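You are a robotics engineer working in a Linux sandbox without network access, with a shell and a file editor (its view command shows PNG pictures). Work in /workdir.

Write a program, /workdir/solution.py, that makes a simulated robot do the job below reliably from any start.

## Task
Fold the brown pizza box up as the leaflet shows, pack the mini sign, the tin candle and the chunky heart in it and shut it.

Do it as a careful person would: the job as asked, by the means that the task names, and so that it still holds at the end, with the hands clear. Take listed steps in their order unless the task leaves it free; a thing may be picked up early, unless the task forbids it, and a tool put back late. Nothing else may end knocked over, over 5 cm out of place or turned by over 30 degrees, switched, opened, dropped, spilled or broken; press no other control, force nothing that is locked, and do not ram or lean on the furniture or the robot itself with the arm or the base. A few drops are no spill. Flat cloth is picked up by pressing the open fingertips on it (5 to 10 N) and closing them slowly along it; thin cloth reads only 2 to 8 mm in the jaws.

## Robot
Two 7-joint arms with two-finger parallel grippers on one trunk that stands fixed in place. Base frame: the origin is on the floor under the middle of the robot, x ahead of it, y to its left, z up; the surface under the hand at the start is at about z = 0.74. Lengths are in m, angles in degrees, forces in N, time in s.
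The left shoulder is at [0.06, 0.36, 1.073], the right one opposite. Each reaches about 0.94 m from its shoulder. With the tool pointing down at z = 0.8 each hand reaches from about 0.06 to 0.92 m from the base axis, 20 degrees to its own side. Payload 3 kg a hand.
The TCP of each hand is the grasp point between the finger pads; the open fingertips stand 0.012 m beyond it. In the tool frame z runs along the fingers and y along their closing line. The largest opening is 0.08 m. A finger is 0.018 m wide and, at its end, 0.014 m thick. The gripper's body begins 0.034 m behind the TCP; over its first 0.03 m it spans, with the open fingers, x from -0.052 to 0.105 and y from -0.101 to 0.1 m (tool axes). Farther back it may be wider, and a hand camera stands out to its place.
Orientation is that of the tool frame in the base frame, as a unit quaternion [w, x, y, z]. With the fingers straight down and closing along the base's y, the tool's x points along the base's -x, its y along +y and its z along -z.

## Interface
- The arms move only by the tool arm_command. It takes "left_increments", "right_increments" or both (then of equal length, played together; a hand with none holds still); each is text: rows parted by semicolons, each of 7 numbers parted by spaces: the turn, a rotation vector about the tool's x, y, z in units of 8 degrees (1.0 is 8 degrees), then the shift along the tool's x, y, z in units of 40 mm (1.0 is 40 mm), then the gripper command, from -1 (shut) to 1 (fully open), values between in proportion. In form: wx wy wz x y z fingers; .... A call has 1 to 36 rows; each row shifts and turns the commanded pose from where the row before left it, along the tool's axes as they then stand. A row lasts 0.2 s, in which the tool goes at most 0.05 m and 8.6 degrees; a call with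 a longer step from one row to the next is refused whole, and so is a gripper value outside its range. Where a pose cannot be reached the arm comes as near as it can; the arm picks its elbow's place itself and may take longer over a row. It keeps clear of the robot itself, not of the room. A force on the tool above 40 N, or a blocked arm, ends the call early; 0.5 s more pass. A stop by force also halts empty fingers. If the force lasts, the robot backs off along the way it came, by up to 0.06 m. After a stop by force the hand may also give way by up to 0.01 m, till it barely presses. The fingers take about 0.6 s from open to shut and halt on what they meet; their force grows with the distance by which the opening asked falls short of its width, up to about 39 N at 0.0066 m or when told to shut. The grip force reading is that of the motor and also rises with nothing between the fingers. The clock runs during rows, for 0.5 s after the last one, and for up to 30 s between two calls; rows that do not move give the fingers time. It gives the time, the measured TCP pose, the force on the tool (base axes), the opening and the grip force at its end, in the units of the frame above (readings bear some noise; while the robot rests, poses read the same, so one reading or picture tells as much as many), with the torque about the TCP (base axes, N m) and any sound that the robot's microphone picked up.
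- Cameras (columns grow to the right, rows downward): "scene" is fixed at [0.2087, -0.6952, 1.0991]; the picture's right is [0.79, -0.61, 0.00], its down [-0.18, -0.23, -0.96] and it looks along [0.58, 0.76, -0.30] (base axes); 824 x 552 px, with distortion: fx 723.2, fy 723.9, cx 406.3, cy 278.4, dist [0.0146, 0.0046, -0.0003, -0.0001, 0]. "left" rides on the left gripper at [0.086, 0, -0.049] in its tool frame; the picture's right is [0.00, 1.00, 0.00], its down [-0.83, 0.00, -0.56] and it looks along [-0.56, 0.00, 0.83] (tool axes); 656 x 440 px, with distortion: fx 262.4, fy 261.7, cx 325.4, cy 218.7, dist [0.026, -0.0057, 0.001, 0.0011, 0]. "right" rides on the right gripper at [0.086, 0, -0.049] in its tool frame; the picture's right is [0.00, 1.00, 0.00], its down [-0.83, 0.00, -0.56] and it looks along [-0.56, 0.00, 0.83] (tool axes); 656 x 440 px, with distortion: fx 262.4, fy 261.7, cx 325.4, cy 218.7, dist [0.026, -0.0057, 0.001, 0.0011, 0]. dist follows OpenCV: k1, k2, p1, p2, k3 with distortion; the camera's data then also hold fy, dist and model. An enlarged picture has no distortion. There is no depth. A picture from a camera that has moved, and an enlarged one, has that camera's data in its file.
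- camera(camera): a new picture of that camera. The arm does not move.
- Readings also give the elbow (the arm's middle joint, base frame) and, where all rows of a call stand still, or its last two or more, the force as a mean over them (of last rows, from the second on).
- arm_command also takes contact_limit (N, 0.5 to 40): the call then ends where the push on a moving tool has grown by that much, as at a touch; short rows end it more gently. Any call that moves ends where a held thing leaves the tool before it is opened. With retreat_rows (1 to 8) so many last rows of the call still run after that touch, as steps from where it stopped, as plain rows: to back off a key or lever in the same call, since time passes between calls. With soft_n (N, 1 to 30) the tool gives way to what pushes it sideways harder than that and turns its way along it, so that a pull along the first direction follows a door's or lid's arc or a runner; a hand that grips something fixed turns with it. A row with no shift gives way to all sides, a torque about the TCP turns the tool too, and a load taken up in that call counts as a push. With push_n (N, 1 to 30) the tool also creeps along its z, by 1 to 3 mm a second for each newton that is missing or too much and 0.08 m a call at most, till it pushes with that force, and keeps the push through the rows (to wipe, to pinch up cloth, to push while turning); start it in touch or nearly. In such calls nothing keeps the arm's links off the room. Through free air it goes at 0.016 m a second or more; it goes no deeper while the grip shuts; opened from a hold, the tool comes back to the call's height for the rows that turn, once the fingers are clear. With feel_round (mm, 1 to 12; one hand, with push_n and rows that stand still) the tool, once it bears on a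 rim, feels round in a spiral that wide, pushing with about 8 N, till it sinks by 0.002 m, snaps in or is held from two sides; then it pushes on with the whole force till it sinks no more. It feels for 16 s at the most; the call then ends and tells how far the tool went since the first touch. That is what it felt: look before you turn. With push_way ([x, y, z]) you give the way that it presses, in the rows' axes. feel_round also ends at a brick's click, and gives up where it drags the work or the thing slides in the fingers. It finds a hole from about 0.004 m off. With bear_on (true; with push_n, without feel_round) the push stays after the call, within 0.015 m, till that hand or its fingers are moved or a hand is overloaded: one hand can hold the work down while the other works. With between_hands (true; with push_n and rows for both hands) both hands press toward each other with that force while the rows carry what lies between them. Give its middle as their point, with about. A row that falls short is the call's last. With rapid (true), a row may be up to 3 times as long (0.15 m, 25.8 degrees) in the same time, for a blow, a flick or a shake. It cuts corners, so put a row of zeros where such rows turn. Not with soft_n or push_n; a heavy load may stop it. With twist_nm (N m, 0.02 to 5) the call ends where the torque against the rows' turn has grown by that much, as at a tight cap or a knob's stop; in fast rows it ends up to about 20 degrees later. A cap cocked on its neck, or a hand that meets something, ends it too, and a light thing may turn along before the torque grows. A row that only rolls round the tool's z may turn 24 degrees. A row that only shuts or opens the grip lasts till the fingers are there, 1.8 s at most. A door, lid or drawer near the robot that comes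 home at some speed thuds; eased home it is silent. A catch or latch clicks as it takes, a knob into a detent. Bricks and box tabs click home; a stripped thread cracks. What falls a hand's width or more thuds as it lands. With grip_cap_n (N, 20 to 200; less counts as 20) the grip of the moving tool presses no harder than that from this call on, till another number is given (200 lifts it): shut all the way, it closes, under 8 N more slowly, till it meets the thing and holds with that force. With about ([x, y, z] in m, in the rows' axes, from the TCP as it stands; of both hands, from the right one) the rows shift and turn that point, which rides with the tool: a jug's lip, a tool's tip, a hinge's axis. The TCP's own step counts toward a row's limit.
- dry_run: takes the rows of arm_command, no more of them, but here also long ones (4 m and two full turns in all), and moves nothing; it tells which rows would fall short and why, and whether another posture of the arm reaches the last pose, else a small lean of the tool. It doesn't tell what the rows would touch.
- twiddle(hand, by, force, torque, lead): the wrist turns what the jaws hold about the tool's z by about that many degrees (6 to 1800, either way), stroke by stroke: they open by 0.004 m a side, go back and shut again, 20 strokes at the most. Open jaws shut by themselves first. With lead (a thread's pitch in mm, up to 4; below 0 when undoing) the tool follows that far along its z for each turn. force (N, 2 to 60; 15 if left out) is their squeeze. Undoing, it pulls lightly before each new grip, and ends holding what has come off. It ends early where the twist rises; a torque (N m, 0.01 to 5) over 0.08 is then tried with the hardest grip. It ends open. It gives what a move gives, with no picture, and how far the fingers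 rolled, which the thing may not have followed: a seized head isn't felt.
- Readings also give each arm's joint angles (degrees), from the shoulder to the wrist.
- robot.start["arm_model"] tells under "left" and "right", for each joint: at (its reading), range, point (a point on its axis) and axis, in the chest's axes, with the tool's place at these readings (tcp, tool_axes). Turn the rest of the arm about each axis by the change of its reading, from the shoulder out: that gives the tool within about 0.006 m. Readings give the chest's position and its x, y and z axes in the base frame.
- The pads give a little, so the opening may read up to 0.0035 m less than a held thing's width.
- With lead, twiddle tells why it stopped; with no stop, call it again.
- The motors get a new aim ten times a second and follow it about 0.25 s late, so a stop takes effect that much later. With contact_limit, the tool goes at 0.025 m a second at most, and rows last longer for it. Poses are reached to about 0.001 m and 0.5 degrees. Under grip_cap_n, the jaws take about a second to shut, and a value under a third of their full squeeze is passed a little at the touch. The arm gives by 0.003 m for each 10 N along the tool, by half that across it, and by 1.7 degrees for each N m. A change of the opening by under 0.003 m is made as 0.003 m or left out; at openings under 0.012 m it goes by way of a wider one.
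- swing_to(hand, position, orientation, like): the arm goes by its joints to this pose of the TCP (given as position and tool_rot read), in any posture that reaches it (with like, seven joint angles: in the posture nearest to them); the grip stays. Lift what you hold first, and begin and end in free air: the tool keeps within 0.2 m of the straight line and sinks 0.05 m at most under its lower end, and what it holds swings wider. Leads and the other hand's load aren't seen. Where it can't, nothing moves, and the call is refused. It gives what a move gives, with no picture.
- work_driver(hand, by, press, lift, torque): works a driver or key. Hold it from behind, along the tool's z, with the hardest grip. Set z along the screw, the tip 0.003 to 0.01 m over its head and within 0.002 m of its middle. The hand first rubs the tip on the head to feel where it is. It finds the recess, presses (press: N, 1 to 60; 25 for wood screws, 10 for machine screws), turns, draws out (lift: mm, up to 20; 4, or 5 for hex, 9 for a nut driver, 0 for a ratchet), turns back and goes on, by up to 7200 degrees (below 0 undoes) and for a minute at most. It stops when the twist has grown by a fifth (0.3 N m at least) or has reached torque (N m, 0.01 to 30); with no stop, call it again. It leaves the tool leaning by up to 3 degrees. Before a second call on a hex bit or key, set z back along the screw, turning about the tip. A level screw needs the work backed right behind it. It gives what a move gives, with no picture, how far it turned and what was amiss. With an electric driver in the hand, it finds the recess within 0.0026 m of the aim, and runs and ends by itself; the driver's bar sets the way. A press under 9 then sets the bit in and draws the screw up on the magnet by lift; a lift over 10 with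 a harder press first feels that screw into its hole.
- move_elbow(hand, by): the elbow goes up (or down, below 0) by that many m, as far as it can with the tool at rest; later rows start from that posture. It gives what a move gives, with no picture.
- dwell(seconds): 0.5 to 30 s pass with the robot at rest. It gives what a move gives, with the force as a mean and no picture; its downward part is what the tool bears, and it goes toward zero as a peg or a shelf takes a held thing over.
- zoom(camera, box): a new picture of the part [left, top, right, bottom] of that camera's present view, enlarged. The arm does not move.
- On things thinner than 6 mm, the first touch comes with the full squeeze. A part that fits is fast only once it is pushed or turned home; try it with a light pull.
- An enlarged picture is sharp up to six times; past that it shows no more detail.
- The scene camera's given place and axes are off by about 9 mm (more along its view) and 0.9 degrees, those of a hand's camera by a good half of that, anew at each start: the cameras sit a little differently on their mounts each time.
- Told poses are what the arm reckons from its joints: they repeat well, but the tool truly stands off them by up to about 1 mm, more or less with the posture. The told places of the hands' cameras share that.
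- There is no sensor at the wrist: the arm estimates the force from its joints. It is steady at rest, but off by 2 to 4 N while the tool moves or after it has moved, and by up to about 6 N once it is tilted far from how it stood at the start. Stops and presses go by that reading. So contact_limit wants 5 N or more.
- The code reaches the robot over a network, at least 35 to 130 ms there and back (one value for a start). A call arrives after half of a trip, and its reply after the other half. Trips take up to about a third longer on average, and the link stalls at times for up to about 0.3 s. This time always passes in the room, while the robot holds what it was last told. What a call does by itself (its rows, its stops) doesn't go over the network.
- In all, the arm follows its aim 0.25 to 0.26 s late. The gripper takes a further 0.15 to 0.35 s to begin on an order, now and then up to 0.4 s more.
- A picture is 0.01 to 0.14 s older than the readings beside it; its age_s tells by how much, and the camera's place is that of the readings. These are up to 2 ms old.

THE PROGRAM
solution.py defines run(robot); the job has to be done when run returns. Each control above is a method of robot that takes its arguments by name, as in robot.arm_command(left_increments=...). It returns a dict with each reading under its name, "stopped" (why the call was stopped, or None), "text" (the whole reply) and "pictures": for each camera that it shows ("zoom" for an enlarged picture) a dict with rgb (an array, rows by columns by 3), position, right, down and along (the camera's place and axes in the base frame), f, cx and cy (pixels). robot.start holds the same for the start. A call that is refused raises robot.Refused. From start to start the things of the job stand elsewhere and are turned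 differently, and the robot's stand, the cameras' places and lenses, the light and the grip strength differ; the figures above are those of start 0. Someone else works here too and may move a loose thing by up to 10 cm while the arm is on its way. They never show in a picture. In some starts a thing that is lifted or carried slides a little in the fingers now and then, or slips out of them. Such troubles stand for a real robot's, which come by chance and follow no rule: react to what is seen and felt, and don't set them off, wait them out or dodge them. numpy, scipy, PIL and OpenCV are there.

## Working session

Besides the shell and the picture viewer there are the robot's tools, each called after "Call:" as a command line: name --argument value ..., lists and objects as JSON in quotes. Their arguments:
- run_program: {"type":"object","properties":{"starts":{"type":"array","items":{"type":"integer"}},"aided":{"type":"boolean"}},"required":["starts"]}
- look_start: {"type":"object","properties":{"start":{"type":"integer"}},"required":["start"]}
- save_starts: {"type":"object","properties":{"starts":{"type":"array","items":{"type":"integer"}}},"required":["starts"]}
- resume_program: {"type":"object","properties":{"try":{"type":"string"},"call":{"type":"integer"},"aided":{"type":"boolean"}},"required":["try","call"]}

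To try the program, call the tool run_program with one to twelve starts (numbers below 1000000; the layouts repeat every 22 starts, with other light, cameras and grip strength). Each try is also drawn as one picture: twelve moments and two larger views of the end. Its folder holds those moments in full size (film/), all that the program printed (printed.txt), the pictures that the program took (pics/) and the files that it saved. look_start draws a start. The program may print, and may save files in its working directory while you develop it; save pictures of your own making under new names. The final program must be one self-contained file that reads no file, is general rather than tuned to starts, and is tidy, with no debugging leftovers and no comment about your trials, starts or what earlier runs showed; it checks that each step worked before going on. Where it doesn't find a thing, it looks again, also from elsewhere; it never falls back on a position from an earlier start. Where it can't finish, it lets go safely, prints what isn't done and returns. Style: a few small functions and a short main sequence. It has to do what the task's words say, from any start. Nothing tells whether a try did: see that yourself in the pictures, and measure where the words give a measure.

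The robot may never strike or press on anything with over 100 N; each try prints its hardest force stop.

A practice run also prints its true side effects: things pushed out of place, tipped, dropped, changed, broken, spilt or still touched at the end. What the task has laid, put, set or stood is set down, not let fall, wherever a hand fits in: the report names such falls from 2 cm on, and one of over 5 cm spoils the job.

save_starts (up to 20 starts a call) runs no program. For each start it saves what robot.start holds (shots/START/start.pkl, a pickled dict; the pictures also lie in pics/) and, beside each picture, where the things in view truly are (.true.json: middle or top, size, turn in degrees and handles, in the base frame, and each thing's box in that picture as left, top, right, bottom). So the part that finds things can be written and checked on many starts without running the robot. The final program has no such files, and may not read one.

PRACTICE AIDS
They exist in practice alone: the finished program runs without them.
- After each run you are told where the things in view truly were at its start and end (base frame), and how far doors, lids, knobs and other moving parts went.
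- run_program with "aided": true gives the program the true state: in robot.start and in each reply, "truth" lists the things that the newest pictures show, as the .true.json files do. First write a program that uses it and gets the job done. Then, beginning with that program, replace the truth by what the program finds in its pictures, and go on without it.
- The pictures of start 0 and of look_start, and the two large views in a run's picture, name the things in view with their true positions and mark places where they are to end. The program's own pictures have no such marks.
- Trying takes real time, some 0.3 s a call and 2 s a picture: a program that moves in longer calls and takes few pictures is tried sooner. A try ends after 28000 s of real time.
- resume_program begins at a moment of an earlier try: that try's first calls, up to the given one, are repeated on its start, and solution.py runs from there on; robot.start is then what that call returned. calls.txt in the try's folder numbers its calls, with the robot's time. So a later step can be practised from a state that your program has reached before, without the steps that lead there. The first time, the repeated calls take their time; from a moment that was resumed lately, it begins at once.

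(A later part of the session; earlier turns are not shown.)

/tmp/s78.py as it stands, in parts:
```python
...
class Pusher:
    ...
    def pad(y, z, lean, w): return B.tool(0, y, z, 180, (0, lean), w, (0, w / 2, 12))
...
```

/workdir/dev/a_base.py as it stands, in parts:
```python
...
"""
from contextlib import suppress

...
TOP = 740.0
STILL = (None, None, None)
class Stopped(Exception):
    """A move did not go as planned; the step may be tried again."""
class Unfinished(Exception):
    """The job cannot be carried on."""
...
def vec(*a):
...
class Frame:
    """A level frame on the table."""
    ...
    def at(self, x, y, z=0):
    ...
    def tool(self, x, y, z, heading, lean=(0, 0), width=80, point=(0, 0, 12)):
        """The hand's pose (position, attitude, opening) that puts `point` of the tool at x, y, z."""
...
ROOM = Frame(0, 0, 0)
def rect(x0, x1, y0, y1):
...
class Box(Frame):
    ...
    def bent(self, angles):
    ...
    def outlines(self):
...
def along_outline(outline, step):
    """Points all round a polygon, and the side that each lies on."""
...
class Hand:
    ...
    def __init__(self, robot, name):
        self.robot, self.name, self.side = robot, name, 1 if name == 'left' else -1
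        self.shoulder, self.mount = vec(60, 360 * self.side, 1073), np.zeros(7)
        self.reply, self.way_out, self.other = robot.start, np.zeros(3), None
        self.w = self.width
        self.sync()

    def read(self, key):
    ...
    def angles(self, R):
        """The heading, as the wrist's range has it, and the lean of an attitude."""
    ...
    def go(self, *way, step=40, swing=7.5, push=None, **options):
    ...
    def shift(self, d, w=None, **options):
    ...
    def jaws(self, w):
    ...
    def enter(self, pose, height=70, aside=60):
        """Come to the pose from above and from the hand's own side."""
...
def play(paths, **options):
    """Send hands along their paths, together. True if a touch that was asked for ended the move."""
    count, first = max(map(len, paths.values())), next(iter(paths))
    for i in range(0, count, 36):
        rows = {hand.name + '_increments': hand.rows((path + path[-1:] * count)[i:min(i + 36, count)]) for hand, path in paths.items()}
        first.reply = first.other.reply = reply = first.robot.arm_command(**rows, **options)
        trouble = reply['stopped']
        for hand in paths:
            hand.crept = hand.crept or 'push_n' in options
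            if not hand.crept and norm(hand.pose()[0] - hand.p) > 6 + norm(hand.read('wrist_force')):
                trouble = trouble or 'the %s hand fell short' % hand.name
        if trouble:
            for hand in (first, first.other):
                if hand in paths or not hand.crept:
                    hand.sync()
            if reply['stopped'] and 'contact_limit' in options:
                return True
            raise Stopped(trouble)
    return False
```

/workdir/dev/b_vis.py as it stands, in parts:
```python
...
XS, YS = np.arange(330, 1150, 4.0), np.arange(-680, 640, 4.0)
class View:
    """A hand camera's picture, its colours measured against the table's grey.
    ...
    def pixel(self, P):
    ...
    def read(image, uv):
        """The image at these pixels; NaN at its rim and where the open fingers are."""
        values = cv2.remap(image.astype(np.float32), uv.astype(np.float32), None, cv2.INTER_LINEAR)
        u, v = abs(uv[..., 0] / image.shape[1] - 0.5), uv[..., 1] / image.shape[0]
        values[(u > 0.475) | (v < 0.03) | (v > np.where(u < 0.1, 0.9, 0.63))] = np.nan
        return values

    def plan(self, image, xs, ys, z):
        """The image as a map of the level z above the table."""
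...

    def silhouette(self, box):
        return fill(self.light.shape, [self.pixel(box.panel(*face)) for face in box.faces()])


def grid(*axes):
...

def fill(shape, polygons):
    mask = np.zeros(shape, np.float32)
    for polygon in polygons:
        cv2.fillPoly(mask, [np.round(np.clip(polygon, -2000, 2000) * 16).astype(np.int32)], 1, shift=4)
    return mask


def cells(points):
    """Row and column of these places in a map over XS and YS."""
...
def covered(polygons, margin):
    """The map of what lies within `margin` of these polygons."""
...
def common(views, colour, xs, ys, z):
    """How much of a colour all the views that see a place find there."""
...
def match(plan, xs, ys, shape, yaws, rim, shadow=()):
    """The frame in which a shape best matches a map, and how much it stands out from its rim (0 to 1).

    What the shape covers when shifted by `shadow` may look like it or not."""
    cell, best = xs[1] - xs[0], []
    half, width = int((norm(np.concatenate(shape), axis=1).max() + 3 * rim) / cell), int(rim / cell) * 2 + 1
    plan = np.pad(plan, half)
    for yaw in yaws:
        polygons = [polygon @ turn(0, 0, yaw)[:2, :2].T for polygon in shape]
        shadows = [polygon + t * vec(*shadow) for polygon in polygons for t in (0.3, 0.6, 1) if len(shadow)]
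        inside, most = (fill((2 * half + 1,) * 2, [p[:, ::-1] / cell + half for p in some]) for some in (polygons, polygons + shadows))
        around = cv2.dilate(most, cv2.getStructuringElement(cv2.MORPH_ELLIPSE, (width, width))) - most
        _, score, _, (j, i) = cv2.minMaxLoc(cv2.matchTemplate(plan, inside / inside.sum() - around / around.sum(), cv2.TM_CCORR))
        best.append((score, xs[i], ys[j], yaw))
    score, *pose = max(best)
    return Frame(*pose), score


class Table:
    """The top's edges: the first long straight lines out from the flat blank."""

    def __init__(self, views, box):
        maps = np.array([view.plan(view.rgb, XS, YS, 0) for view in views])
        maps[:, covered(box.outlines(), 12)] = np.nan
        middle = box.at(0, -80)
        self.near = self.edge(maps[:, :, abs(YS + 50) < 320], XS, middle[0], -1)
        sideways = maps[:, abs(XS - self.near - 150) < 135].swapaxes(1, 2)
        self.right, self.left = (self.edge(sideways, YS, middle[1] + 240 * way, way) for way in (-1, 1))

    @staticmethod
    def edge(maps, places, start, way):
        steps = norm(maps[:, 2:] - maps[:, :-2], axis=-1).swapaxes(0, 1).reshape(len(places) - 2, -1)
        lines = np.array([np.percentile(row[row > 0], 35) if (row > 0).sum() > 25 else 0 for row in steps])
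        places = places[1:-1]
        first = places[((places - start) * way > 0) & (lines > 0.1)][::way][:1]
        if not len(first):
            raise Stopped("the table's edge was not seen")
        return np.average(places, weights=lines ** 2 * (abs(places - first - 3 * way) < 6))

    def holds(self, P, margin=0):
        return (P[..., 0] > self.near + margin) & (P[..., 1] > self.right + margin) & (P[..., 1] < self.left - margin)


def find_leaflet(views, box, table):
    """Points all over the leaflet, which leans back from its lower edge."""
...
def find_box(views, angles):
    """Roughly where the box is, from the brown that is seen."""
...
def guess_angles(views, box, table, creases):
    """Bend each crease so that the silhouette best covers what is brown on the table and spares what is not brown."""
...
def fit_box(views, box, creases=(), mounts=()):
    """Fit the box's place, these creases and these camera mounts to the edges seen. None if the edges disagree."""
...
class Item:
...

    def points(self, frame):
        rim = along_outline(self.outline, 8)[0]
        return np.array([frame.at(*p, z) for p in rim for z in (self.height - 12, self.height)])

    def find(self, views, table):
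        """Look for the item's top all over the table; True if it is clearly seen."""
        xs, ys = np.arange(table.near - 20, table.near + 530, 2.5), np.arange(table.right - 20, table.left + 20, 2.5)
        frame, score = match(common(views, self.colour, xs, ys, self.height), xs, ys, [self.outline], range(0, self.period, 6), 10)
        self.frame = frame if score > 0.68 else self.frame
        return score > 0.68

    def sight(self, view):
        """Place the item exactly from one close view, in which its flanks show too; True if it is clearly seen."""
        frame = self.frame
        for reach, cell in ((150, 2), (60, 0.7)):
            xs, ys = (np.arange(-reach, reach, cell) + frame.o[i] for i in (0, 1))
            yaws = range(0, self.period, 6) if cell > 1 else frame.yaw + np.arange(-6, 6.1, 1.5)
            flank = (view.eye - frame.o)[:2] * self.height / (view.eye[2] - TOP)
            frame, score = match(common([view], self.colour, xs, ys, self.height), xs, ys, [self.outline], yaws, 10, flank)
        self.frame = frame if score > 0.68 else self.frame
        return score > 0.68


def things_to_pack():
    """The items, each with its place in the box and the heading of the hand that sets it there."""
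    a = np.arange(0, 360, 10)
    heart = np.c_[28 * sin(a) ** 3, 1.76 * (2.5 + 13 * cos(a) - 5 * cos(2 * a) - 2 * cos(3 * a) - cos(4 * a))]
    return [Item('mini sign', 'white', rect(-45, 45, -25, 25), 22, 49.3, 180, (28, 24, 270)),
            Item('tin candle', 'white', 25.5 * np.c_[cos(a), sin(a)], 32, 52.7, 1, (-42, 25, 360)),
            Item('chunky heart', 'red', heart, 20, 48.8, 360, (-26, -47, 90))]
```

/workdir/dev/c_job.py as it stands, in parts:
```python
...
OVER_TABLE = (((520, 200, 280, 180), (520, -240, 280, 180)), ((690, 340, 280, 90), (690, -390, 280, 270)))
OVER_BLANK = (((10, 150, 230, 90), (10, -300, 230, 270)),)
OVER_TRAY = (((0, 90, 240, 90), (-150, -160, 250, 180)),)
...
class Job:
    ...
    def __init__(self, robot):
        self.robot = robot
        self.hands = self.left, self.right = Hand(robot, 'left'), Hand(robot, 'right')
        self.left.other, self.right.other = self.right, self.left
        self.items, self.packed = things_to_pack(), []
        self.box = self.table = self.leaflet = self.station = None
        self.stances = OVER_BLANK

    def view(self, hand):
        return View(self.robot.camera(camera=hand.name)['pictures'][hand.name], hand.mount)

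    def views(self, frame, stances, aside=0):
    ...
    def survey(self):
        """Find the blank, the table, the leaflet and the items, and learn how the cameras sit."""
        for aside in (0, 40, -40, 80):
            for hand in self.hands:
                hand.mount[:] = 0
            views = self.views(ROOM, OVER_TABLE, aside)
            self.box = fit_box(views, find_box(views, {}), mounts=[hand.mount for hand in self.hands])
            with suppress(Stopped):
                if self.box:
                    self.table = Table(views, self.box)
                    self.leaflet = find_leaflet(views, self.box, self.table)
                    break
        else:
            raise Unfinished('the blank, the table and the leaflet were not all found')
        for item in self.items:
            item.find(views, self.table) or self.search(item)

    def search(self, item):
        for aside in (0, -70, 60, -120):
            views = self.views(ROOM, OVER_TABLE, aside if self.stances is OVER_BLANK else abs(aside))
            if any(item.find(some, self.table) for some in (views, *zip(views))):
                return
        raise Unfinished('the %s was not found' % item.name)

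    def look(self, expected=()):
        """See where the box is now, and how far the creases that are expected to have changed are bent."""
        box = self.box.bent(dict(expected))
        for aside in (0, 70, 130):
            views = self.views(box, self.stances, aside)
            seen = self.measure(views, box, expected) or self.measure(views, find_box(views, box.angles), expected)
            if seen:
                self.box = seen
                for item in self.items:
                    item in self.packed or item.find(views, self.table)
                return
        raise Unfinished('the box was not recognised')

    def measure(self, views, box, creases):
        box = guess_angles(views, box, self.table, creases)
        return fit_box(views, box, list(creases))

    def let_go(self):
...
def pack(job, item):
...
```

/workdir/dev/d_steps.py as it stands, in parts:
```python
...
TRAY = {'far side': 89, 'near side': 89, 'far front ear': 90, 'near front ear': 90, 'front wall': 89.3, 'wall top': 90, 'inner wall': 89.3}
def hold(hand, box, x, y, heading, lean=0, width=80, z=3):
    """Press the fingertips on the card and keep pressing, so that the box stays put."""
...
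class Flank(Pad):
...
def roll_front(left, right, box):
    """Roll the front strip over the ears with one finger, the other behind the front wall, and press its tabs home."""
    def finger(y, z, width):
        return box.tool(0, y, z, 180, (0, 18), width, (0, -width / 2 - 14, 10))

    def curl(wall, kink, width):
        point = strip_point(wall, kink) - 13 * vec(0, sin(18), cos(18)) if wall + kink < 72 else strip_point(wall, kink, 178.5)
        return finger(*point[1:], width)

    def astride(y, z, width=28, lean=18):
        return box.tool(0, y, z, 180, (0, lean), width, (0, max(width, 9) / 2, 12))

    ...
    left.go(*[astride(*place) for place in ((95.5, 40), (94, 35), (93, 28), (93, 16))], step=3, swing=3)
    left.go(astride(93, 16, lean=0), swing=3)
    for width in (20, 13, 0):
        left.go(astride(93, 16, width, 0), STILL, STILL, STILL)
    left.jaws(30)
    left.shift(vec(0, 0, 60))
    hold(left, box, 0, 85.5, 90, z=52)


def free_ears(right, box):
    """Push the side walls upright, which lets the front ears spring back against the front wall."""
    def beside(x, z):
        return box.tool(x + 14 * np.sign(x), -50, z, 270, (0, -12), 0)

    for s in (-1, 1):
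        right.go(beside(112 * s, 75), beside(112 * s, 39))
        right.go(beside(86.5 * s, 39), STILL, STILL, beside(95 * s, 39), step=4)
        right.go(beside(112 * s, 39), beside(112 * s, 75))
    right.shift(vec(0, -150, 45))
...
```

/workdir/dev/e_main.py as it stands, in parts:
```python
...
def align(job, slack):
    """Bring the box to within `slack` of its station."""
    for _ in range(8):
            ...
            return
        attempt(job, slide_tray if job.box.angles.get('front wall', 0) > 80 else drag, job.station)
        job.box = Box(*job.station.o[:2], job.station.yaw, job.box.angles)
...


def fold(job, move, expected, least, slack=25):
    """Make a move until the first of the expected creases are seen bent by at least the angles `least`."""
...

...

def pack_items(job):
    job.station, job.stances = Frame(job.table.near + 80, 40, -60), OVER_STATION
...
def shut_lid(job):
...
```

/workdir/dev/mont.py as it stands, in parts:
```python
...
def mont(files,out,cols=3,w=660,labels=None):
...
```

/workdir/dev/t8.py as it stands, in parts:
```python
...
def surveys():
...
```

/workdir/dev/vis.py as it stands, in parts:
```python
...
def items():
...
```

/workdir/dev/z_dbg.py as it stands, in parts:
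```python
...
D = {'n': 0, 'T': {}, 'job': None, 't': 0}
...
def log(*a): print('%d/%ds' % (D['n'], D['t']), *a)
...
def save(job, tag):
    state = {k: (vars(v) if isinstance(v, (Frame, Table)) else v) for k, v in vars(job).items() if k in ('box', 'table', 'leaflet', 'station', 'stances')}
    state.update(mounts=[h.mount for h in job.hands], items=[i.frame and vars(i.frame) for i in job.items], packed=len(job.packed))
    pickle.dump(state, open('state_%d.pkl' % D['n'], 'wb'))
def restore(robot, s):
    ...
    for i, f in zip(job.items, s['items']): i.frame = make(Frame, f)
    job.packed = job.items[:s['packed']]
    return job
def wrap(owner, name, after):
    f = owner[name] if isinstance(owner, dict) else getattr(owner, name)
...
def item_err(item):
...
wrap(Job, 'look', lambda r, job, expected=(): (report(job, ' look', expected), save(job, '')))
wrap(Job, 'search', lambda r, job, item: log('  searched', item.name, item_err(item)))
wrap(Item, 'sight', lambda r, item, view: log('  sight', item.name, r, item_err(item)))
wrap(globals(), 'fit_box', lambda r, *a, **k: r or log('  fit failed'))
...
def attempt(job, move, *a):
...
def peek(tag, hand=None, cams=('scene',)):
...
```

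View /tmp/a.png

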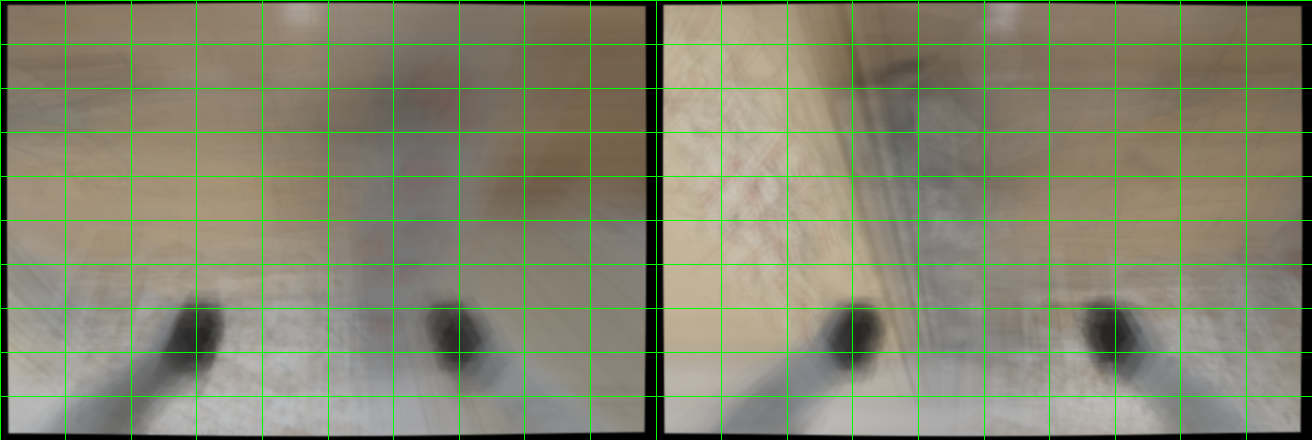

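```bash
cd /workdir; python3 - <<'E'
import re
def sub(f,a,b):
    s=open(f).read(); assert s.count(a)==1,(f,a,s.count(a)); open(f,'w').write(s.replace(a,b))
V='dev/b_vis.py'; J='dev/c_job.py'; A='dev/a_base.py'; M='dev/e_main.py'; S='dev/d_steps.py'
sub(V,"(v > np.where(u < 0.1, 0.9, 0.63))]","(v > np.interp(u, (0.12, 0.13, 0.25, 0.475), (0.97, 0.64, 0.64, 0.9)))]")
sub(V,"""    def silhouette(self, box):""","""    def hide(self, points):
        \"\"\"Take no notice of the colours of the thing that these points span.\"\"\"
        hull = cv2.convexHull(np.clip(self.pixel(points), -2000, 2000).astype(np.float32))[:, 0]
        hidden = cv2.dilate(fill(self.light.shape, [hull]), np.ones((13, 13))) > 0
        self.white[hidden] = self.brown[hidden] = np.nan

    def silhouette(self, box):""")
sub(V,"""    def points(self, frame):
        rim = along_outline(self.outline, 8)[0]
        return np.array([frame.at(*p, z) for p in rim for z in (self.height - 12, self.height)])
""","""    def points(self, frame):
        rim = along_outline(self.outline, 8)[0]
        return np.array([frame.at(*p, z) for p in rim for z in (self.height - 12, self.height)])

    def gone(self, views):
        \"\"\"Whether bare table shows where the item was.\"\"\"
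        top = np.array([[self.frame.at(*p, self.height) for p in along_outline(0.7 * self.outline, 4)[0]]])
        own, brown = (vec(*[view.read(getattr(view, colour), view.pixel(top)).mean() for view in views]) for colour in (self.colour, 'brown'))
        return (own + brown < 0.4).any() and not (own > 0.4).any()
""")
sub(J,"""        return View(self.robot.camera(camera=hand.name)['pictures'][hand.name], hand.mount)
""","""        view = View(self.robot.camera(camera=hand.name)['pictures'][hand.name], hand.mount)
        if self.leaflet is not None:
            view.hide(self.leaflet)
        return view
""")
sub(J,"""        for item in self.items:
            item.find(views, self.table) or self.search(item)

    def search(self, item):
        for aside in (0, -70, 60, -120):
            views = self.views(ROOM, OVER_TABLE, aside if self.stances is OVER_BLANK else abs(aside))
            if any(item.find(some, self.table) for some in (views, *zip(views))):
                return
        raise Unfinished('the %s was not found' % item.name)
""","""        for view in views:
            view.hide(self.leaflet)
        for item in self.items:
            self.search(item, views)

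    def search(self, item, views=()):
        \"\"\"Find the item in these views, or else in new ones.\"\"\"
        for aside in (0, -70, 60, -120, None):
            if views and any(item.find(some, self.table) for some in (views, *zip(views))):
                return
            if aside is not None:
                views = self.views(ROOM, OVER_TABLE, aside if self.stances is OVER_BLANK else abs(aside))
        raise Unfinished('the %s was not found' % item.name)
""")
sub(J,"""                    item in self.packed or item.find(views, self.table)
""","""                    if item not in self.packed and item.gone(views):
                        self.search(item, views)
""")
sub(J,"""    def measure(self, views, box, creases):
        box = guess_angles(views, box, self.table, creases)
        return fit_box(views, box, list(creases))
""","""    def measure(self, views, box, changed):
        loose = [crease for crease in box.angles if crease not in self.locked]
        return fit_box(views, guess_angles(views, box, self.table, changed), loose)
""")
sub(J,"self.items, self.packed = things_to_pack(), []","self.items, self.packed, self.locked = things_to_pack(), [], {}")
sub(A,"""self.reply, self.way_out, self.other = robot.start, np.zeros(3), None""","""self.reply, self.way_out, self.other, self.clicks = robot.start, np.zeros(3), None, 0""")
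sub(A,"""        trouble = reply['stopped']
""","""        first.clicks += sum(line.count('click') for line in reply['text'].splitlines() if 'heard' in line)
        trouble = reply['stopped']
""")
sub(S,"""    left.go(astride(93, 16, lean=0), swing=3)
    for width in (20, 13, 0):
        left.go(astride(93, 16, width, 0), STILL, STILL, STILL)
    left.jaws(30)
    left.shift(vec(0, 0, 60))
    hold(left, box, 0, 85.5, 90, z=52)
""","""    left.go(astride(93, 16, lean=0), swing=3)
    lock_front(left, box)


def lock_front(left, box):
    \"\"\"Squeeze the front wall, which is between the fingers, and press its top until the tabs click into their slots.\"\"\"
    for width in (20, 13, 0):
        left.go((None, None, width), STILL, STILL, STILL)
    left.jaws(30)
    left.shift(vec(0, 0, 60))
    hold(left, box, 0, 85.5, 90, z=52)


def press_tabs(left, right, box):
    left.enter(box.tool(0, 88, 16, 180, width=50), 90, 0)
    lock_front(left, box)
""")
s=open(M).read()
i=s.index('def fold(job'); j=s.index('def pack_items')
s=s[:i]+'''def fold(job, move, expected, done, slack=25):
    """Make a move until the creases' angles are seen to be as `done` wants them. It should leave them as `expected`."""
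    for tries_left in range(4, -1, -1):
        if done(defaultdict(float, job.box.angles)):
            return
        if tries_left:
            align(job, slack)
            attempt(job, move)
            job.look(expected)
    raise Unfinished('"%s" did not work' % move.__name__.replace('_', ' '))


def fold_tray(job):
    def strip(a):
        return a['front wall'] + a['wall top'] + a['inner wall']

    table = job.table
    job.station = Frame(table.near + 93, np.clip(110, table.right + 385, table.left - 220), 0)
    fold(job, fold_far_side, {'far side': 76, 'far front ear': -10, 'far back ear': -10}, lambda a: a['far side'] > 60, slack=6)
    fold(job, fold_near_side, {'near side': 76, 'near front ear': -10, 'near back ear': -10}, lambda a: a['near side'] > 55)
    fold(job, fold_front_ears, {'far front ear': 78, 'near front ear': 78, 'far side': 84, 'near side': 84},
         lambda a: min(a['far front ear'], a['near front ear']) > 45)
    fold(job, crease_front, {'wall top': 25, 'front wall': 8, 'inner wall': 5}, lambda a: strip(a) > 18)
    fold(job, roll_front, TRAY, lambda a: strip(a) > 230)
    fold(job, press_tabs, TRAY, lambda a: job.left.clicks + job.right.clicks >= 2)
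    job.box, job.locked = job.box.bent(TRAY), TRAY
    fold(job, fold_back_ears, {'far back ear': 90, 'near back ear': 90}, lambda a: min(a['far back ear'], a['near back ear']) > 45)


def fold_lid(job):
    fold(job, fold_far_wing, {'far wing': 50}, lambda a: a['far wing'] > 35)
    fold(job, fold_near_wing, {'near wing': 50}, lambda a: a['near wing'] > 30, slack=15)
    fold(job, fold_flap, {'flap': 88}, lambda a: a['flap'] > 65)
    fold(job, lift_lid, {'back wall': 15, 'lid': 0}, lambda a: a['back wall'] + a['lid'] > 8)
    job.stances = OVER_TRAY
    fold(job, raise_back, {'back wall': 41, 'lid': 22}, lambda a: a['back wall'] > 28)


'''+s[j:]
s=s.replace("slide_tray if job.box.angles.get('front wall', 0) > 80 else drag","slide_tray if job.locked else drag")
open(M,'w').write(s)
sub(A,"from contextlib import suppress","from collections import defaultdict\nfrom contextlib import suppress")
Z='dev/z_dbg.py'
sub(Z,"    job.packed = job.items[:s['packed']]\n","    job.packed = job.items[:s['packed']]\n    if job.box.angles.get('front wall') == 89.3 or s.get('clicks', 0) > 1: job.locked = TRAY; job.box = job.box.bent(TRAY); job.left.clicks = 2\n")
sub(Z,"packed=len(job.packed))","packed=len(job.packed), clicks=job.left.clicks + job.right.clicks)")
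sub(Z,"lambda r, job, item: log('  searched'","lambda r, job, item, views=(): log('  searched'")
E
python3 - <<'E'
exec(open('/workdir/dev/t8.py').read().split("if __name__")[0])
ims=[]
for k,views,M,T in surveys():
    box=fit_box(views,find_box(views,{}),mounts=list(M.values()))
    try: table=Table(views,box)
    except Exception as e: print(k,'table',e); continue
    where = table.holds(grid(XS, YS), 10) & (abs(XS - table.near - 400) < 130)[:, None] & ~covered(box.outlines(), 4)
    P=common(views, 'coloured', XS, YS, 5)
    P2=np.nan_to_num(np.nanmean([view.plan(view.coloured, XS, YS, 5) for view in views],0))
    for Q in (P,P2):
        foot, score = match(Q * where, XS, YS, [vec(*rect(0, 24, -210, 210))], range(-30, 31, 2), 28, (50, 0))
        print(k,vars(table),foot.o,foot.yaw,score)
        im=np.dstack([Q*255,Q*where*255,Q*where*255]).astype(np.uint8)
        cv2.polylines(im,[cells(np.array([foot.at(*c) for c in rect(0,24,-210,210)]))[:,::-1].round().astype(np.int32)],True,(0,0,255))
        ims.append(im[::-1,::-1].copy())
mont(ims,'/tmp/a.png',4,400)
E
```

```text
6 {'near': np.float64(453.9147857156323), 'right': np.float64(-387.53561602610637), 'left': np.float64(430.1142396052249)} [842. -28. 740.] 6 0.5832788944244385
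6 {'near': np.float64(453.9147857156323), 'right': np.float64(-387.53561602610637), 'left': np.float64(430.1142396052249)} [842. -28. 740.] 6 0.6113048195838928
0/0s   STOP the table's edge was not seen 
2 table the table's edge was not seen
0/0s   STOP the table's edge was not seen 
4 table the table's edge was not seen
13 {'near': np.float64(506.44653551352917), 'right': np.float64(-435.2529770171811), 'left': np.float64(378.83819512281934)} [1002.   64.  740.] -6 0.44418126344680786
13 {'near': np.float64(506.44653551352917), 'right': np.float64(-435.2529770171811), 'left': np.float64(378.83819512281934)} [1002.   40.  740.] -2 0.5109835863113403
15 {'near': np.float64(455.15914562006486), 'right': np.float64(-388.9499272022322), 'left': np.float64(430.50507474871955)} [830.   0. 740.] -6 0.46358299255371094
15 {'near': np.float64(455.15914562006486), 'right': np.float64(-388.9499272022322), 'left': np.float64(430.50507474871955)} [830.   0. 740.] -6 0.4239566922187805
19 {'near': np.float64(456.39099267296405), 'right': np.float64(-386.57584211448955), 'left': np.float64(427.66471098310274)} [810. -28. 740.] 8 0.5484488010406494
19 {'near': np.float64(456.39099267296405), 'right': np.float64(-386.57584211448955), 'left': np.float64(427.66471098310274)} [810. -28. 740.] 8 0.5154658555984497<stdin>:9: RuntimeWarning: Mean of empty slice
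```

View /tmp/a.png

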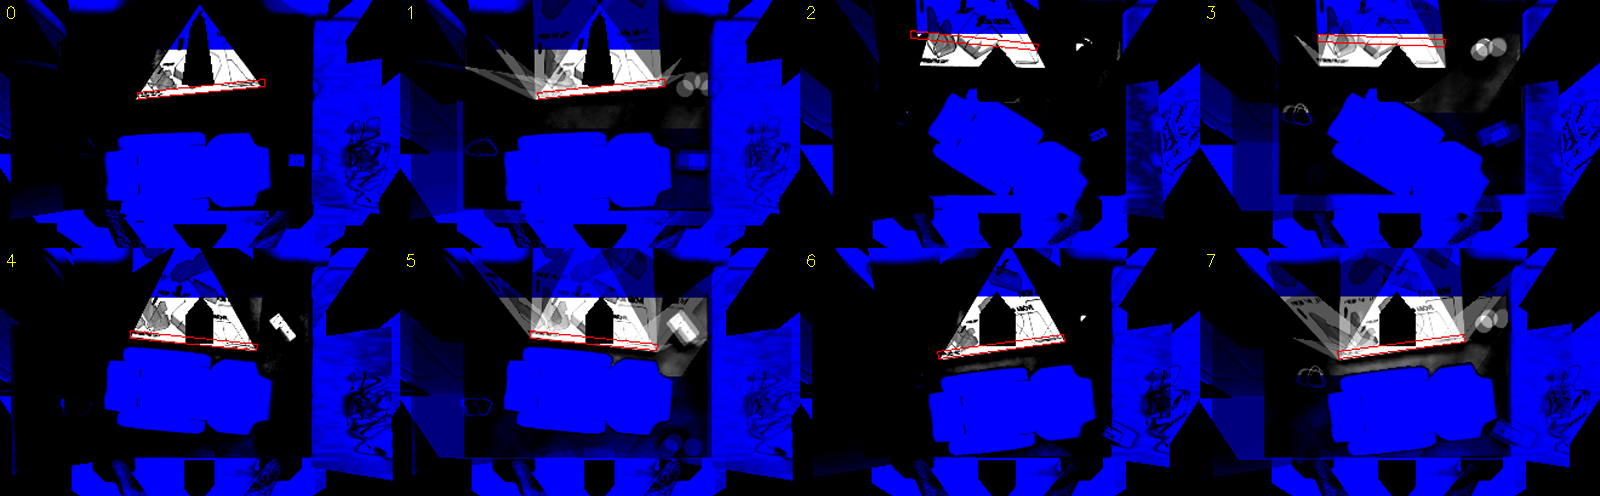

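```bash
cd /workdir; python3 - <<'E'
def sub(f,a,b):
    s=open(f).read(); assert s.count(a)==1,(f,a,s.count(a)); open(f,'w').write(s.replace(a,b))
V='dev/b_vis.py'
sub(V,"""        shadows = [polygon + t * vec(*shadow) for polygon in polygons for t in (0.3, 0.6, 1) if len(shadow)]
""","""        shadows = [hull(np.r_[polygon, polygon + shadow]) for polygon in polygons if len(shadow)]
""")
sub(V,"""        hull = cv2.convexHull(np.clip(self.pixel(points), -2000, 2000).astype(np.float32))[:, 0]
        hidden = cv2.dilate(fill(self.light.shape, [hull]), np.ones((13, 13))) > 0
""","""        hidden = cv2.dilate(fill(self.light.shape, [hull(np.clip(self.pixel(points), -2000, 2000))]), np.ones((13, 13))) > 0
""")
sub(V,"""def fill(shape""","""def hull(points):
    return cv2.convexHull(points.astype(np.float32))[:, 0]


def fill(shape""")
sub(V,"28, (50, 0))","28, (400, 0))")
E
python3 - <<'E'
exec(open('/workdir/dev/t8.py').read().split("if __name__")[0])
ims=[]
for k,views,M,T in surveys():
    box=fit_box(views,find_box(views,{}),mounts=list(M.values()))
    try: table=Table(views,box)
    except Exception as e:
        print(k,'table',e, [v.eye.round() for v in views])
        for v in views:
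            m=np.nan_to_num(v.plan(v.rgb,XS,YS,0)); m[covered(box.outlines(),12)]=0
            ims.append(np.clip(m[::-1,::-1,::-1]*130,0,255).astype(np.uint8).copy())
        continue
    L=find_leaflet(views,box,table); print(k,L[0],L[-23])
mont(ims,'/tmp/a.png',4,400)
E
```

```text
6 [ 864.  -236.8  740. ] [820.  180.8 740. ]
0/0s   STOP the table's edge was not seen 
2 table the table's edge was not seen [array([ 473.,  210., 1061.]), array([ 475., -252., 1059.]), array([ 649.,  376., 1052.]), array([ 650., -417., 1050.])]
0/0s   STOP the table's edge was not seen 
4 table the table's edge was not seen [array([ 473.,  209., 1061.]), array([ 475., -250., 1059.]), array([ 650.,  375., 1051.]), array([ 651., -416., 1050.])]
13 [ 930. -170.  740.] [930. 250. 740.]
15 [ 808.  -212.8  740. ] [852.  204.8 740. ]
19 [ 839.2 -236.   740. ] [780.8 180.  740. ]
```

View /tmp/a.png

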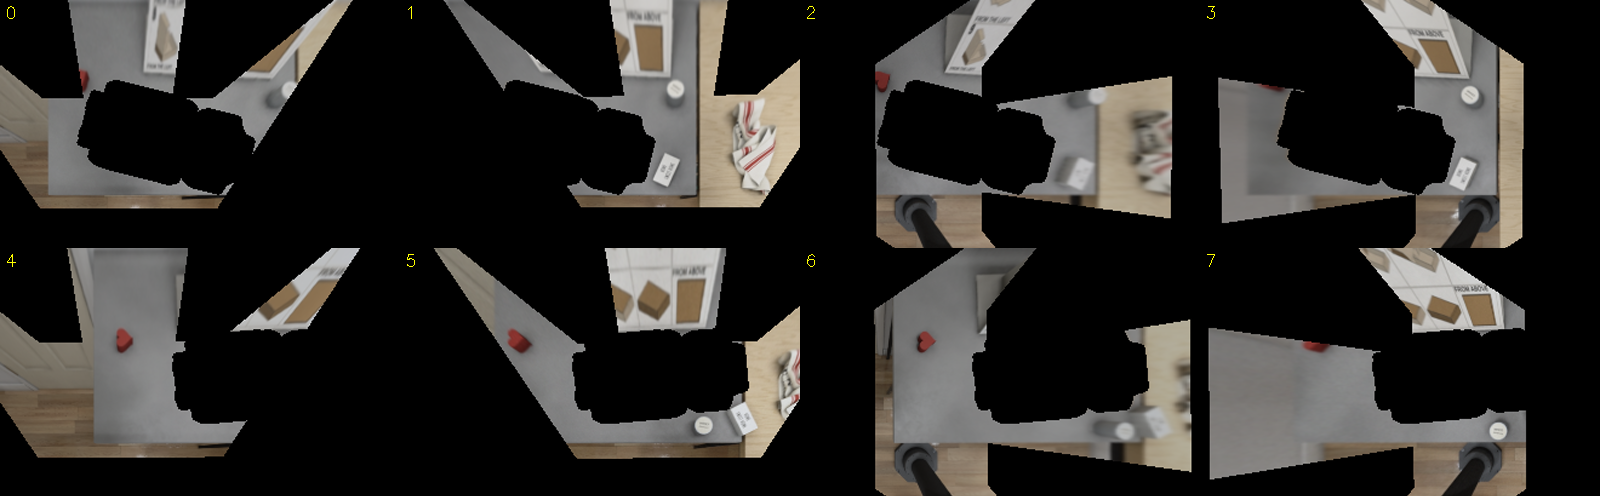

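```bash
cd /workdir; python3 - <<'E'
V='dev/b_vis.py'
s=open(V).read()
i=s.index('class Table:'); j=s.index('    def holds(self')
s=s[:i]+'''class Table:
    """The top's edges: the first long line in front of the flat blank, and two lines the top's width apart."""

    WIDTH = 818

    def __init__(self, views, box):
        maps = np.array([view.plan(view.rgb, XS, YS, 0) for view in views])
        maps[:, covered(box.outlines(), 12)] = np.nan
        across = self.lines(maps[:, :, abs(YS + 50) < 320], 50) * (XS < box.at(0, -80)[0])
        if across.max() < 0.1:
            raise Stopped("the table's edge was not seen")
        self.near = np.average(XS, weights=across ** 2 * (abs(XS - XS[across >= 0.1].max() + 3) < 6))
        along = self.lines(maps[:, abs(XS - self.near - 200) < 185].swapaxes(1, 2), 10)
        rights = np.arange(YS[0], YS[-1] - self.WIDTH)
        both = np.interp(rights, YS, along) * np.interp(rights + self.WIDTH, YS, along)
        if both.max() < 0.02:
            raise Stopped("the table's sides were not seen")
        self.right, self.left = rights[both.argmax()] + vec(0, self.WIDTH)

    @staticmethod
    def lines(maps, least):
        """For each row of the maps, the change of colour across most of it, in the view that shows it best."""
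        steps = norm(np.roll(maps, 1, 1) - np.roll(maps, -1, 1), axis=-1)
        return np.max([[np.percentile(row[row > 0], 35) if (row > 0).sum() > least else 0 for row in rows] for rows in steps], 0)

'''+s[j:]
open(V,'w').write(s)
E
python3 - <<'E'
exec(open('/workdir/dev/t8.py').read().split("if __name__")[0])
ims=[]
for k,views,M,T in surveys():
    box=fit_box(views,find_box(views,{}),mounts=list(M.values()))
    table=Table(views,box)
    L=find_leaflet(views,box,table); print(k,vec(table.near,table.right,table.left),L[0],L[-23])
    D['T']=T
    for v in views: v.hide(L)
    for it in things_to_pack():
        r=[it.find(some,table) for some in (*zip(views),views)]
        print('   ',it.name,r,it.frame and item_err(it), it.frame and it.gone(views))
E
```

```text
6 [ 330. -388.  430.] [ 860.  -216.8  740. ] [816.  200.8 740. ]
    mini sign [False, True, True, True, True] [ 617.5 -325.5   90. ]  False
    tin candle [True, True, True, True, True] [ 840.  -315.5    0. ]  False
    chunky heart [True, False, True, False, False] [662.5 349.5  84. ]  False
2 [ 504.8 -340.   478. ] [ 890.7 -257.9  740. ] [905.3 161.9 740. ]
    mini sign [False, True, True, True, True] [ 579.8 -242.5  156. ] err [-0.2 -0.5  0. ] False
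    tin candle [False, True, True, True, True] [ 814.8 -270.     0. ] err [ 0.8 -1.   0. ] False
    chunky heart [False, False, True, False, True] [872.3 362.5  30. ] err [-2.7 -1.5  1. ] False
4 [ 505.2 -488.   330. ] [ 881.3 -385.9  740. ] [866.7  33.9 740. ]
    mini sign [False, True, True, False, True] [ 575.2 -480.5   24. ] err [-0.8 -0.5 -3. ] False
    tin candle [False, True, True, True, True] [ 552.7 -353.     0. ] err [-0.3 -1.   0. ] False
    chunky heart [True, True, True, False, True] [827.7 224.5   0. ] err [-1.3 -1.5  1. ] False
13 [ 505.9 -438.   380. ] [ 930. -170.  740.] [930. 250. 740.]
    mini sign [False, True, True, True, True] [ 698.4 -330.5  114. ] err [-1.6  0.5  0. ] False
    tin candle [True, True, False, True, True] [ 945.9 -295.5    0. ] err [-2.1  1.5  0. ] False
    chunky heart [True, False, True, False, False] [755.9 307.  210. ] err [-1.1  0.   5. ] False
15 [ 455.3 -390.   428. ] [ 808.  -212.8  740. ] [852.  204.8 740. ]
    mini sign [False, True, False, True, True] [ 865.3 -297.5   36. ] err [-0.7 -0.5 -2. ] False
    tin candle [False, True, True, True, True] [ 502.8 -265.     0. ] err [-2.2 -1.   0. ] False
    chunky heart [True, False, True, False, True] [627.8 357.5  18. ] err [-1.2 -0.5 -5. ] False
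19 [ 456.9 -388.   430. ] [ 839.2 -236.   740. ] [780.8 180.  740. ]
    mini sign [False, True, True, True, True] [ 539.4 -373.    66. ] err [1.4 2.  4. ] False
    tin candle [True, True, False, True, True] [ 874.4 -310.5    0. ] err [-0.6 -0.5  0. ] False
    chunky heart [True, False, True, False, True] [711.9 259.5 210. ] err [-0.1 -1.5  8. ] False
```

```bash
cd /workdir; python3 - <<'E'
def sub(f,a,b):
    s=open(f).read(); assert s.count(a)==1,(f,a,s.count(a)); open(f,'w').write(s.replace(a,b))
V='dev/b_vis.py'
sub(V,"self.lines(maps[:, :, abs(YS + 50) < 320], 50)","self.lines(maps[:, :, abs(YS + 40) < 380], 30)")
sub(V,"""        steps = norm(np.roll(maps, 1, 1) - np.roll(maps, -1, 1), axis=-1)
        return np.max([[np.percentile(row[row > 0], 35) if (row > 0).sum() > least else 0 for row in rows] for rows in steps], 0)
""","""        steps = norm(maps[:, 2:] - maps[:, :-2], axis=-1)
        return np.pad(np.max([[np.percentile(row[row > 0], 35) if (row > 0).sum() > least else 0 for row in rows] for rows in steps], 0), 1)
""")
s=open(V).read()
i=s.index('    def find(self, views, table)'); j=s.index('def things_to_pack')
s=s[:i]+'''    def find(self, views, table):
        """Look for the item's top all over the table; True if it is clearly seen."""
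        xs, ys = np.arange(table.near - 20, table.near + 530, 2.5), np.arange(table.right - 20, table.left + 20, 2.5)
        frame, score = match(common(views, self.colour, xs, ys, self.height), xs, ys, [self.outline], range(0, self.period, 6), 10)
        if score > 0.68:
            self.frame = frame
            self.sight(min(views, key=lambda view: norm(view.eye - frame.o)), 70)
        return score > 0.68

    def sight(self, view, around=150):
        """Place the item exactly from one close view, in which its flanks show too; True if it is clearly seen."""
        frame = self.frame
        for reach, cell in ((around, 2), (60, 0.7)):
            xs, ys = (np.arange(-reach, reach, cell) + frame.o[i] for i in (0, 1))
            yaws = range(0, self.period, 6) if cell > 1 else frame.yaw + np.arange(-6, 6.1, 1.5)
            flank = (view.eye - frame.o)[:2] * self.height / (view.eye[2] - TOP)
            frame, score = match(common([view], self.colour, xs, ys, self.height), xs, ys, [self.outline], yaws, 10, flank)
        self.frame = frame if score > 0.68 else self.frame
        return score > 0.68


'''+s[j:]
open(V,'w').write(s)
sub('dev/z_dbg.py',"wrap(Item, 'sight', lambda r, item, view: log('  sight', item.name, r, item_err(item)))","wrap(Item, 'sight', lambda r, item, view, a=0: a or log('  sight', item.name, r, item_err(item)))")
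E
cat > dev/t9.py <<'E'
exec(open('/workdir/dev/t8.py').read().split("if __name__")[0])
for k,views,M,T in surveys():
    box=fit_box(views,find_box(views,{}),mounts=list(M.values()))
    table=Table(views,box)
    L=find_leaflet(views,box,table); print(k,vec(table.near,table.right,table.left),L[0],L[-23])
    D['T']=T
    for v in views: v.hide(L)
    for it in things_to_pack():
        r=[it.find(some,table) and item_err(it).split('err')[-1] for some in (*zip(views),views)]
        print('   ',it.name,r, it.frame and it.gone(views))
E
python3 dev/t9.py
```

```text
6 [ 454. -388.  430.] [ 864.  -236.8  740. ] [820.  180.8 740. ]
    mini sign [False, '[ 617.4 -326.6   87. ] ', '[ 616.7 -334.5   90. ] ', '[ 615.4 -323.9   87. ] ', '[ 615.4 -323.9   87. ] '] False
    tin candle ['[ 844.2 -318.5   -1.5] ', '[ 845.5 -317.8   -1.5] ', '[ 844.9 -322.3    1.5] ', '[ 843.  -316.    -4.5] ', '[ 843.  -316.    -4.5] '] False
    chunky heart ['[659.2 347.9  79.5] ', False, '[662.4 349.7  82.5] ', False, False] False
2 [ 504.8 -340.   478. ] [ 890.7 -257.9  740. ] [905.3 161.9 740. ]
    mini sign [False, ' [1.4 0.3 0. ]', ' [-0.6 -4.4  1.5]', ' [-2.   1.7  0. ]', ' [1.4 0.3 0. ]'] False
    tin candle [False, ' [ 3.5 -1.5  0. ]', ' [-0.8 -4.2  0. ]', ' [ 2.3  0.5 -0.5]', ' [ 2.3  0.5 -0.5]'] False
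    chunky heart [False, False, ' [-3.2 -1.3 -3.5]', False, ' [-3.2 -1.3 -3.5]'] False
4 [ 505.7 -488.   330. ] [ 881.3 -385.9  740. ] [866.7  33.9 740. ]
    mini sign [False, ' [ 1.9 -2.3  0. ]', ' [  0.5 -10.3   0. ]', False, ' [-0.3 -0.5 -3. ]'] False
    tin candle [False, ' [ 1.7 -2.2  0. ]', ' [ 0.4 -2.8  0. ]', ' [ 0.4 -0.8  0. ]', ' [ 0.4 -0.8  0. ]'] False
    chunky heart [' [-4.1 -2.5 -0.5]', False, ' [-0.6  0.5 -2. ]', False, ' [-0.6  0.7 -2. ]'] False
13 [ 505.4 -438.   380. ] [ 930. -170.  740.] [930. 250. 740.]
    mini sign [False, ' [-0.6  0.7  0. ]', ' [-2.6 -0.6  0. ]', ' [-0.6  2.1  0. ]', ' [-0.6  2.1  0. ]'] False
    tin candle [' [ 0.9 -0.3  0. ]', ' [0.1 1.  0. ]', False, ' [-0.6  1.7  0. ]', ' [-0.6  1.7  0. ]'] False
    chunky heart [' [-4.4 -1.   2. ]', False, ' [-0.7  0.2  0.5]', False, False] False
15 [ 454.8 -390.   428. ] [ 808.  -212.8  740. ] [852.  204.8 740. ]
    mini sign [False, ' [ 4.2 -1.5 -0.5]', False, ' [ 1.   0.4 -0.5]', ' [ 1.   0.4 -0.5]'] False
    tin candle [False, ' [-0.5 -1.5  0. ]', ' [-1.8 -4.8 -0.5]', ' [-5.2  1.9  0. ]', ' [-0.5 -1.5  0. ]'] False
    chunky heart [' [-0.8 -1.4  1. ]', False, ' [-0.2 -0.3 -0.5]', False, ' [-0.2 -0.3 -0.5]'] False
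19 [ 456. -388.  430.] [ 839.2 -236.   740. ] [780.8 180.  740. ]
    mini sign [False, ' [ 1.3  0.4 -0.5]', ' [ 1.4 -3.8 -0.5]', ' [ 0.7  1.  -0.5]', ' [ 0.7  0.9 -0.5]'] False
    tin candle [' [ 4.6 -0.3  0. ]', ' [ 3.9 -0.3  0. ]', False, ' [1.2 1.  0. ]', ' [1.2 1.  0. ]'] False
    chunky heart [' [-3.1 -0.1  0.5]', False, ' [-0.8  0.5  0.5]', False, ' [-0.8  0.7  0.5]'] False
```

```bash
cd /workdir; tail -12 runs/091_start6/printed.txt; sh dev/build res 091_start6 385 <<'E'
def go(job):
    job.leaflet = np.array([Frame(842,-28,6).at(0.5 * z, y, z) for y in range(-210, 211, 12) for z in range(0, 270, 12)])
    for item, f in zip(job.items, ((666,-346,87),(844,-317,0),(667,365,84))): item.frame = Frame(*f)
    for item in job.items:
        pack(job, item)
    shut_lid(job)
    peek('end')
E
```

```text
332/635s   sight chunky heart True [668.2 364.2  84. ] err [ 1.2 -0.8  0. ]
332/635s fold_flap
346/665s  look [556.2  75.8   1.4] err [ 1.6  2.7 -0.7] flap=79(94)
346/665s lift_lid
360/697s  look [557.1  75.1   0.8] err [ 1.7  1.4 -0.8] bw=18() lid=-5(-1)
360/697s raise_back
372/731s  look [558.6  74.3   1.5] err [ 2.2  0.7 -0.1] bw=34() lid=22(17) fw=69() nw=40(46)
372/731s slide_tray
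382/755s   fit failed
382/755s   fit failed
385/757s  look [535.4  41.2 -60. ] err [ 2.4 -0.4  0. ] 
Not done the mini sign is out of reach
```

Call:
resume_program --try "091_start6" --call 385 --aided true

```text
start 6: the program ran to its end; ended at 933 s after 94 calls; force stops 1, the hardest at 45 N; side effects: none; picture: runs/099_start6/film.png
truly, at the start (base frame, m): brown pizza box middle [0.574, 0.095, 0.741], turned -177.0 degrees; mini sign middle [0.618, -0.327, 0.751], turned -92.0 degrees; brown pizza box inside top [0.574, 0.094, 0.743], turned -177.0 degrees; tin candle middle [0.844, -0.317, 0.756], turned -105.0 degrees; chunky heart middle [0.659, 0.348, 0.75], turned 83.0 degrees; brown pizza box front wall middle [0.567, 0.211, 0.741], turned to -0.0 degrees (shut 90.0, open 0.0); brown pizza box wall top middle [0.566, 0.238, 0.741], turned to -0.0 degrees (shut 90.0, open 0.0); brown pizza box inner wall middle [0.564, 0.265, 0.741], turned to 0.0 degrees (shut 90.0, open 0.0); brown pizza box left front ear middle [0.678, 0.219, 0.741], turned to -0.0 degrees (shut 90.0, open 0.0); brown pizza box left side middle [0.684, 0.102, 0.741], turned to 0.0 degrees (shut 90.0, open 0.0); brown pizza box right front ear middle [0.457, 0.206, 0.741], turned to -0.0 degrees (shut 90.0, open 0.0); brown pizza box right lid wing middle [0.486, -0.139, 0.741], turned to 0.0 degrees (shut 90.0, open 0.0); brown pizza box right side middle [0.463, 0.089, 0.741], turned to -0.0 degrees (shut 90.0, open 0.0); brown pizza box lid flap middle [0.593, -0.236, 0.741], turned to 0.0 degrees (shut 90.0, open 0.0); brown pizza box lid middle [0.587, -0.131, 0.741], turned to 0.0 degrees (shut 90.0, open 0.0); brown pizza box back wall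 middle [0.58, -0.02, 0.741], turned to -0.0 degrees (shut 90.0, open 0.0)
truly, at the end (base frame, m): brown pizza box middle [0.538, 0.043, 0.741], turned 121.0 degrees; brown pizza box inside top [0.536, 0.042, 0.743], turned 121.0 degrees; brown pizza box lid middle [0.534, 0.041, 0.786], turned to 91.7 degrees (shut 90.0, open 0.0); brown pizza box wall top middle [0.614, 0.089, 0.79], turned to 88.5 degrees (shut 90.0, open 0.0); brown pizza box right lid wing middle [0.493, 0.113, 0.767], turned to 87.7 degrees (shut 90.0, open 0.0); brown pizza box right side middle [0.493, 0.117, 0.766], turned to 89.4 degrees (shut 90.0, open 0.0); brown pizza box left lid wing middle [0.579, -0.029, 0.767], turned to 87.7 degrees (shut 90.0, open 0.0); brown pizza box left side middle [0.583, -0.031, 0.766], turned to 89.4 degrees (shut 90.0, open 0.0); brown pizza box inner wall middle [0.61, 0.087, 0.766], turned to 90.6 degrees (shut 90.0, open 0.0); brown pizza box lid flap middle [0.606, 0.084, 0.763], turned to 93.9 degrees (shut 90.0, open 0.0); brown pizza box front wall middle [0.616, 0.09, 0.766], turned to 89.4 degrees (shut 90.0, open 0.0); brown pizza box right back ear middle [0.431, 0.048, 0.766], turned to 90.0 degrees (shut 90.0, open 0.0); brown pizza box back wall middle [0.46, -0.004, 0.766], turned to 90.5 degrees (shut 90.0, open 0.0); box leaflet middle [0.935, -0.007, 0.873], turned -84.0 degrees
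truly, parts that move: brown pizza box front wall turns from 90 (shut) to 0 (open) degrees: -0 at the start, -0 to 90.5 on the way, 89.4 at the end; brown pizza box wall top turns from 90 (shut) to 0 (open) degrees: -0 at the start, -0 to 98 on the way, 88.5 at the end; brown pizza box inner wall turns from 90 (shut) to 0 (open) degrees: 0 at the start, 0 to 107.8 on the way, 90.6 at the end; brown pizza box left front ear turns from 90 (shut) to 0 (open) degrees: -0 at the start, -0 to 115.6 on the way, 89.6 at the end; brown pizza box left side turns from 90 (shut) to 0 (open) degrees: 0 at the start, 0 to 90.4 on the way, 89.4 at the end; brown pizza box right front ear turns from 90 (shut) to 0 (open) degrees: -0 at the start, -0 to 113.6 on the way, 89.6 at the end; brown pizza box right lid wing turns from 90 (shut) to 0 (open) degrees: 0 at the start, 0 to 91.6 on the way, 87.7 at the end; brown pizza box right side turns from 90 (shut) to 0 (open) degrees: -0 at the start, -0 to 90.4 on the way, 89.4 at the end
386/0s   grip mini sign right h 267 0 0 room 56
390/765s   sight mini sign True [ 663.5 -343.1   87. ] err [-2.5  2.9  0. ]
393/770s   held 49.3
396/782s   lowered -0.6 [570.1  28.9  30. ] w 49.3
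401/787s   sight mini sign False [570.1  28.9  30. ] err [ 4.1  1.9 -0. ]
407/795s   searched mini sign [569.   25.1  30. ] err [ 3.  -1.9  0. ]
410/798s  look [534.3  40.4 -60.1] err [ 1.4 -1.2 -0.1] 
411/798s   grip tin candle right h 240 0 0 room 47
415/808s   sight tin candle True [ 842.2 -314.2   -6. ] err [-1.8  2.8  0. ]
418/813s   held 52.7
421/828s   lowered -0.1 [535.1  89.3  59.9] w 52.7
426/833s   sight tin candle False [535.1  89.3  59.9] err [ 0.1  0.3 -0.1]
432/842s   searched tin candle [537.2  86.9  -1.5] err [ 2.2 -2.1 -0.5]
435/845s  look [534.1  40.5 -60.2] err [ 1.2 -1.1 -0.2] 
436/845s   grip chunky heart left h 84 0 0 room 161
440/852s   sight chunky heart True [667.9 364.5  82.5] err [ 0.9 -0.5 -1.5]
443/858s   held 48.8
446/871s   lowered -0.4 [480.4  39.7  29.8] w 48.6
451/876s   sight chunky heart True [479.9  36.6  30. ] err [-2.1 -1.4  0. ]
454/880s  look [534.3  41.  -60.1] err [ 1.4 -0.5 -0. ] 
454/880s tuck_wings
465/904s  look [537.4  42.1 -59.8] err [ 0.3 -0.2 -0.4] lid=72(72) bw=87()
465/904s press_lid
478/932s  look [538.7  41.9 -59.7] err [ 0.7 -1.  -0.9] lid=87(92) bw=91()
479/932s    end | lid=92 wt=88 nw=88 ns=89 fw=88 fs=89 iw=91 flap=94 FW=89 nbe=90 bw=90 | [537.8  43.  -58.9]
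```

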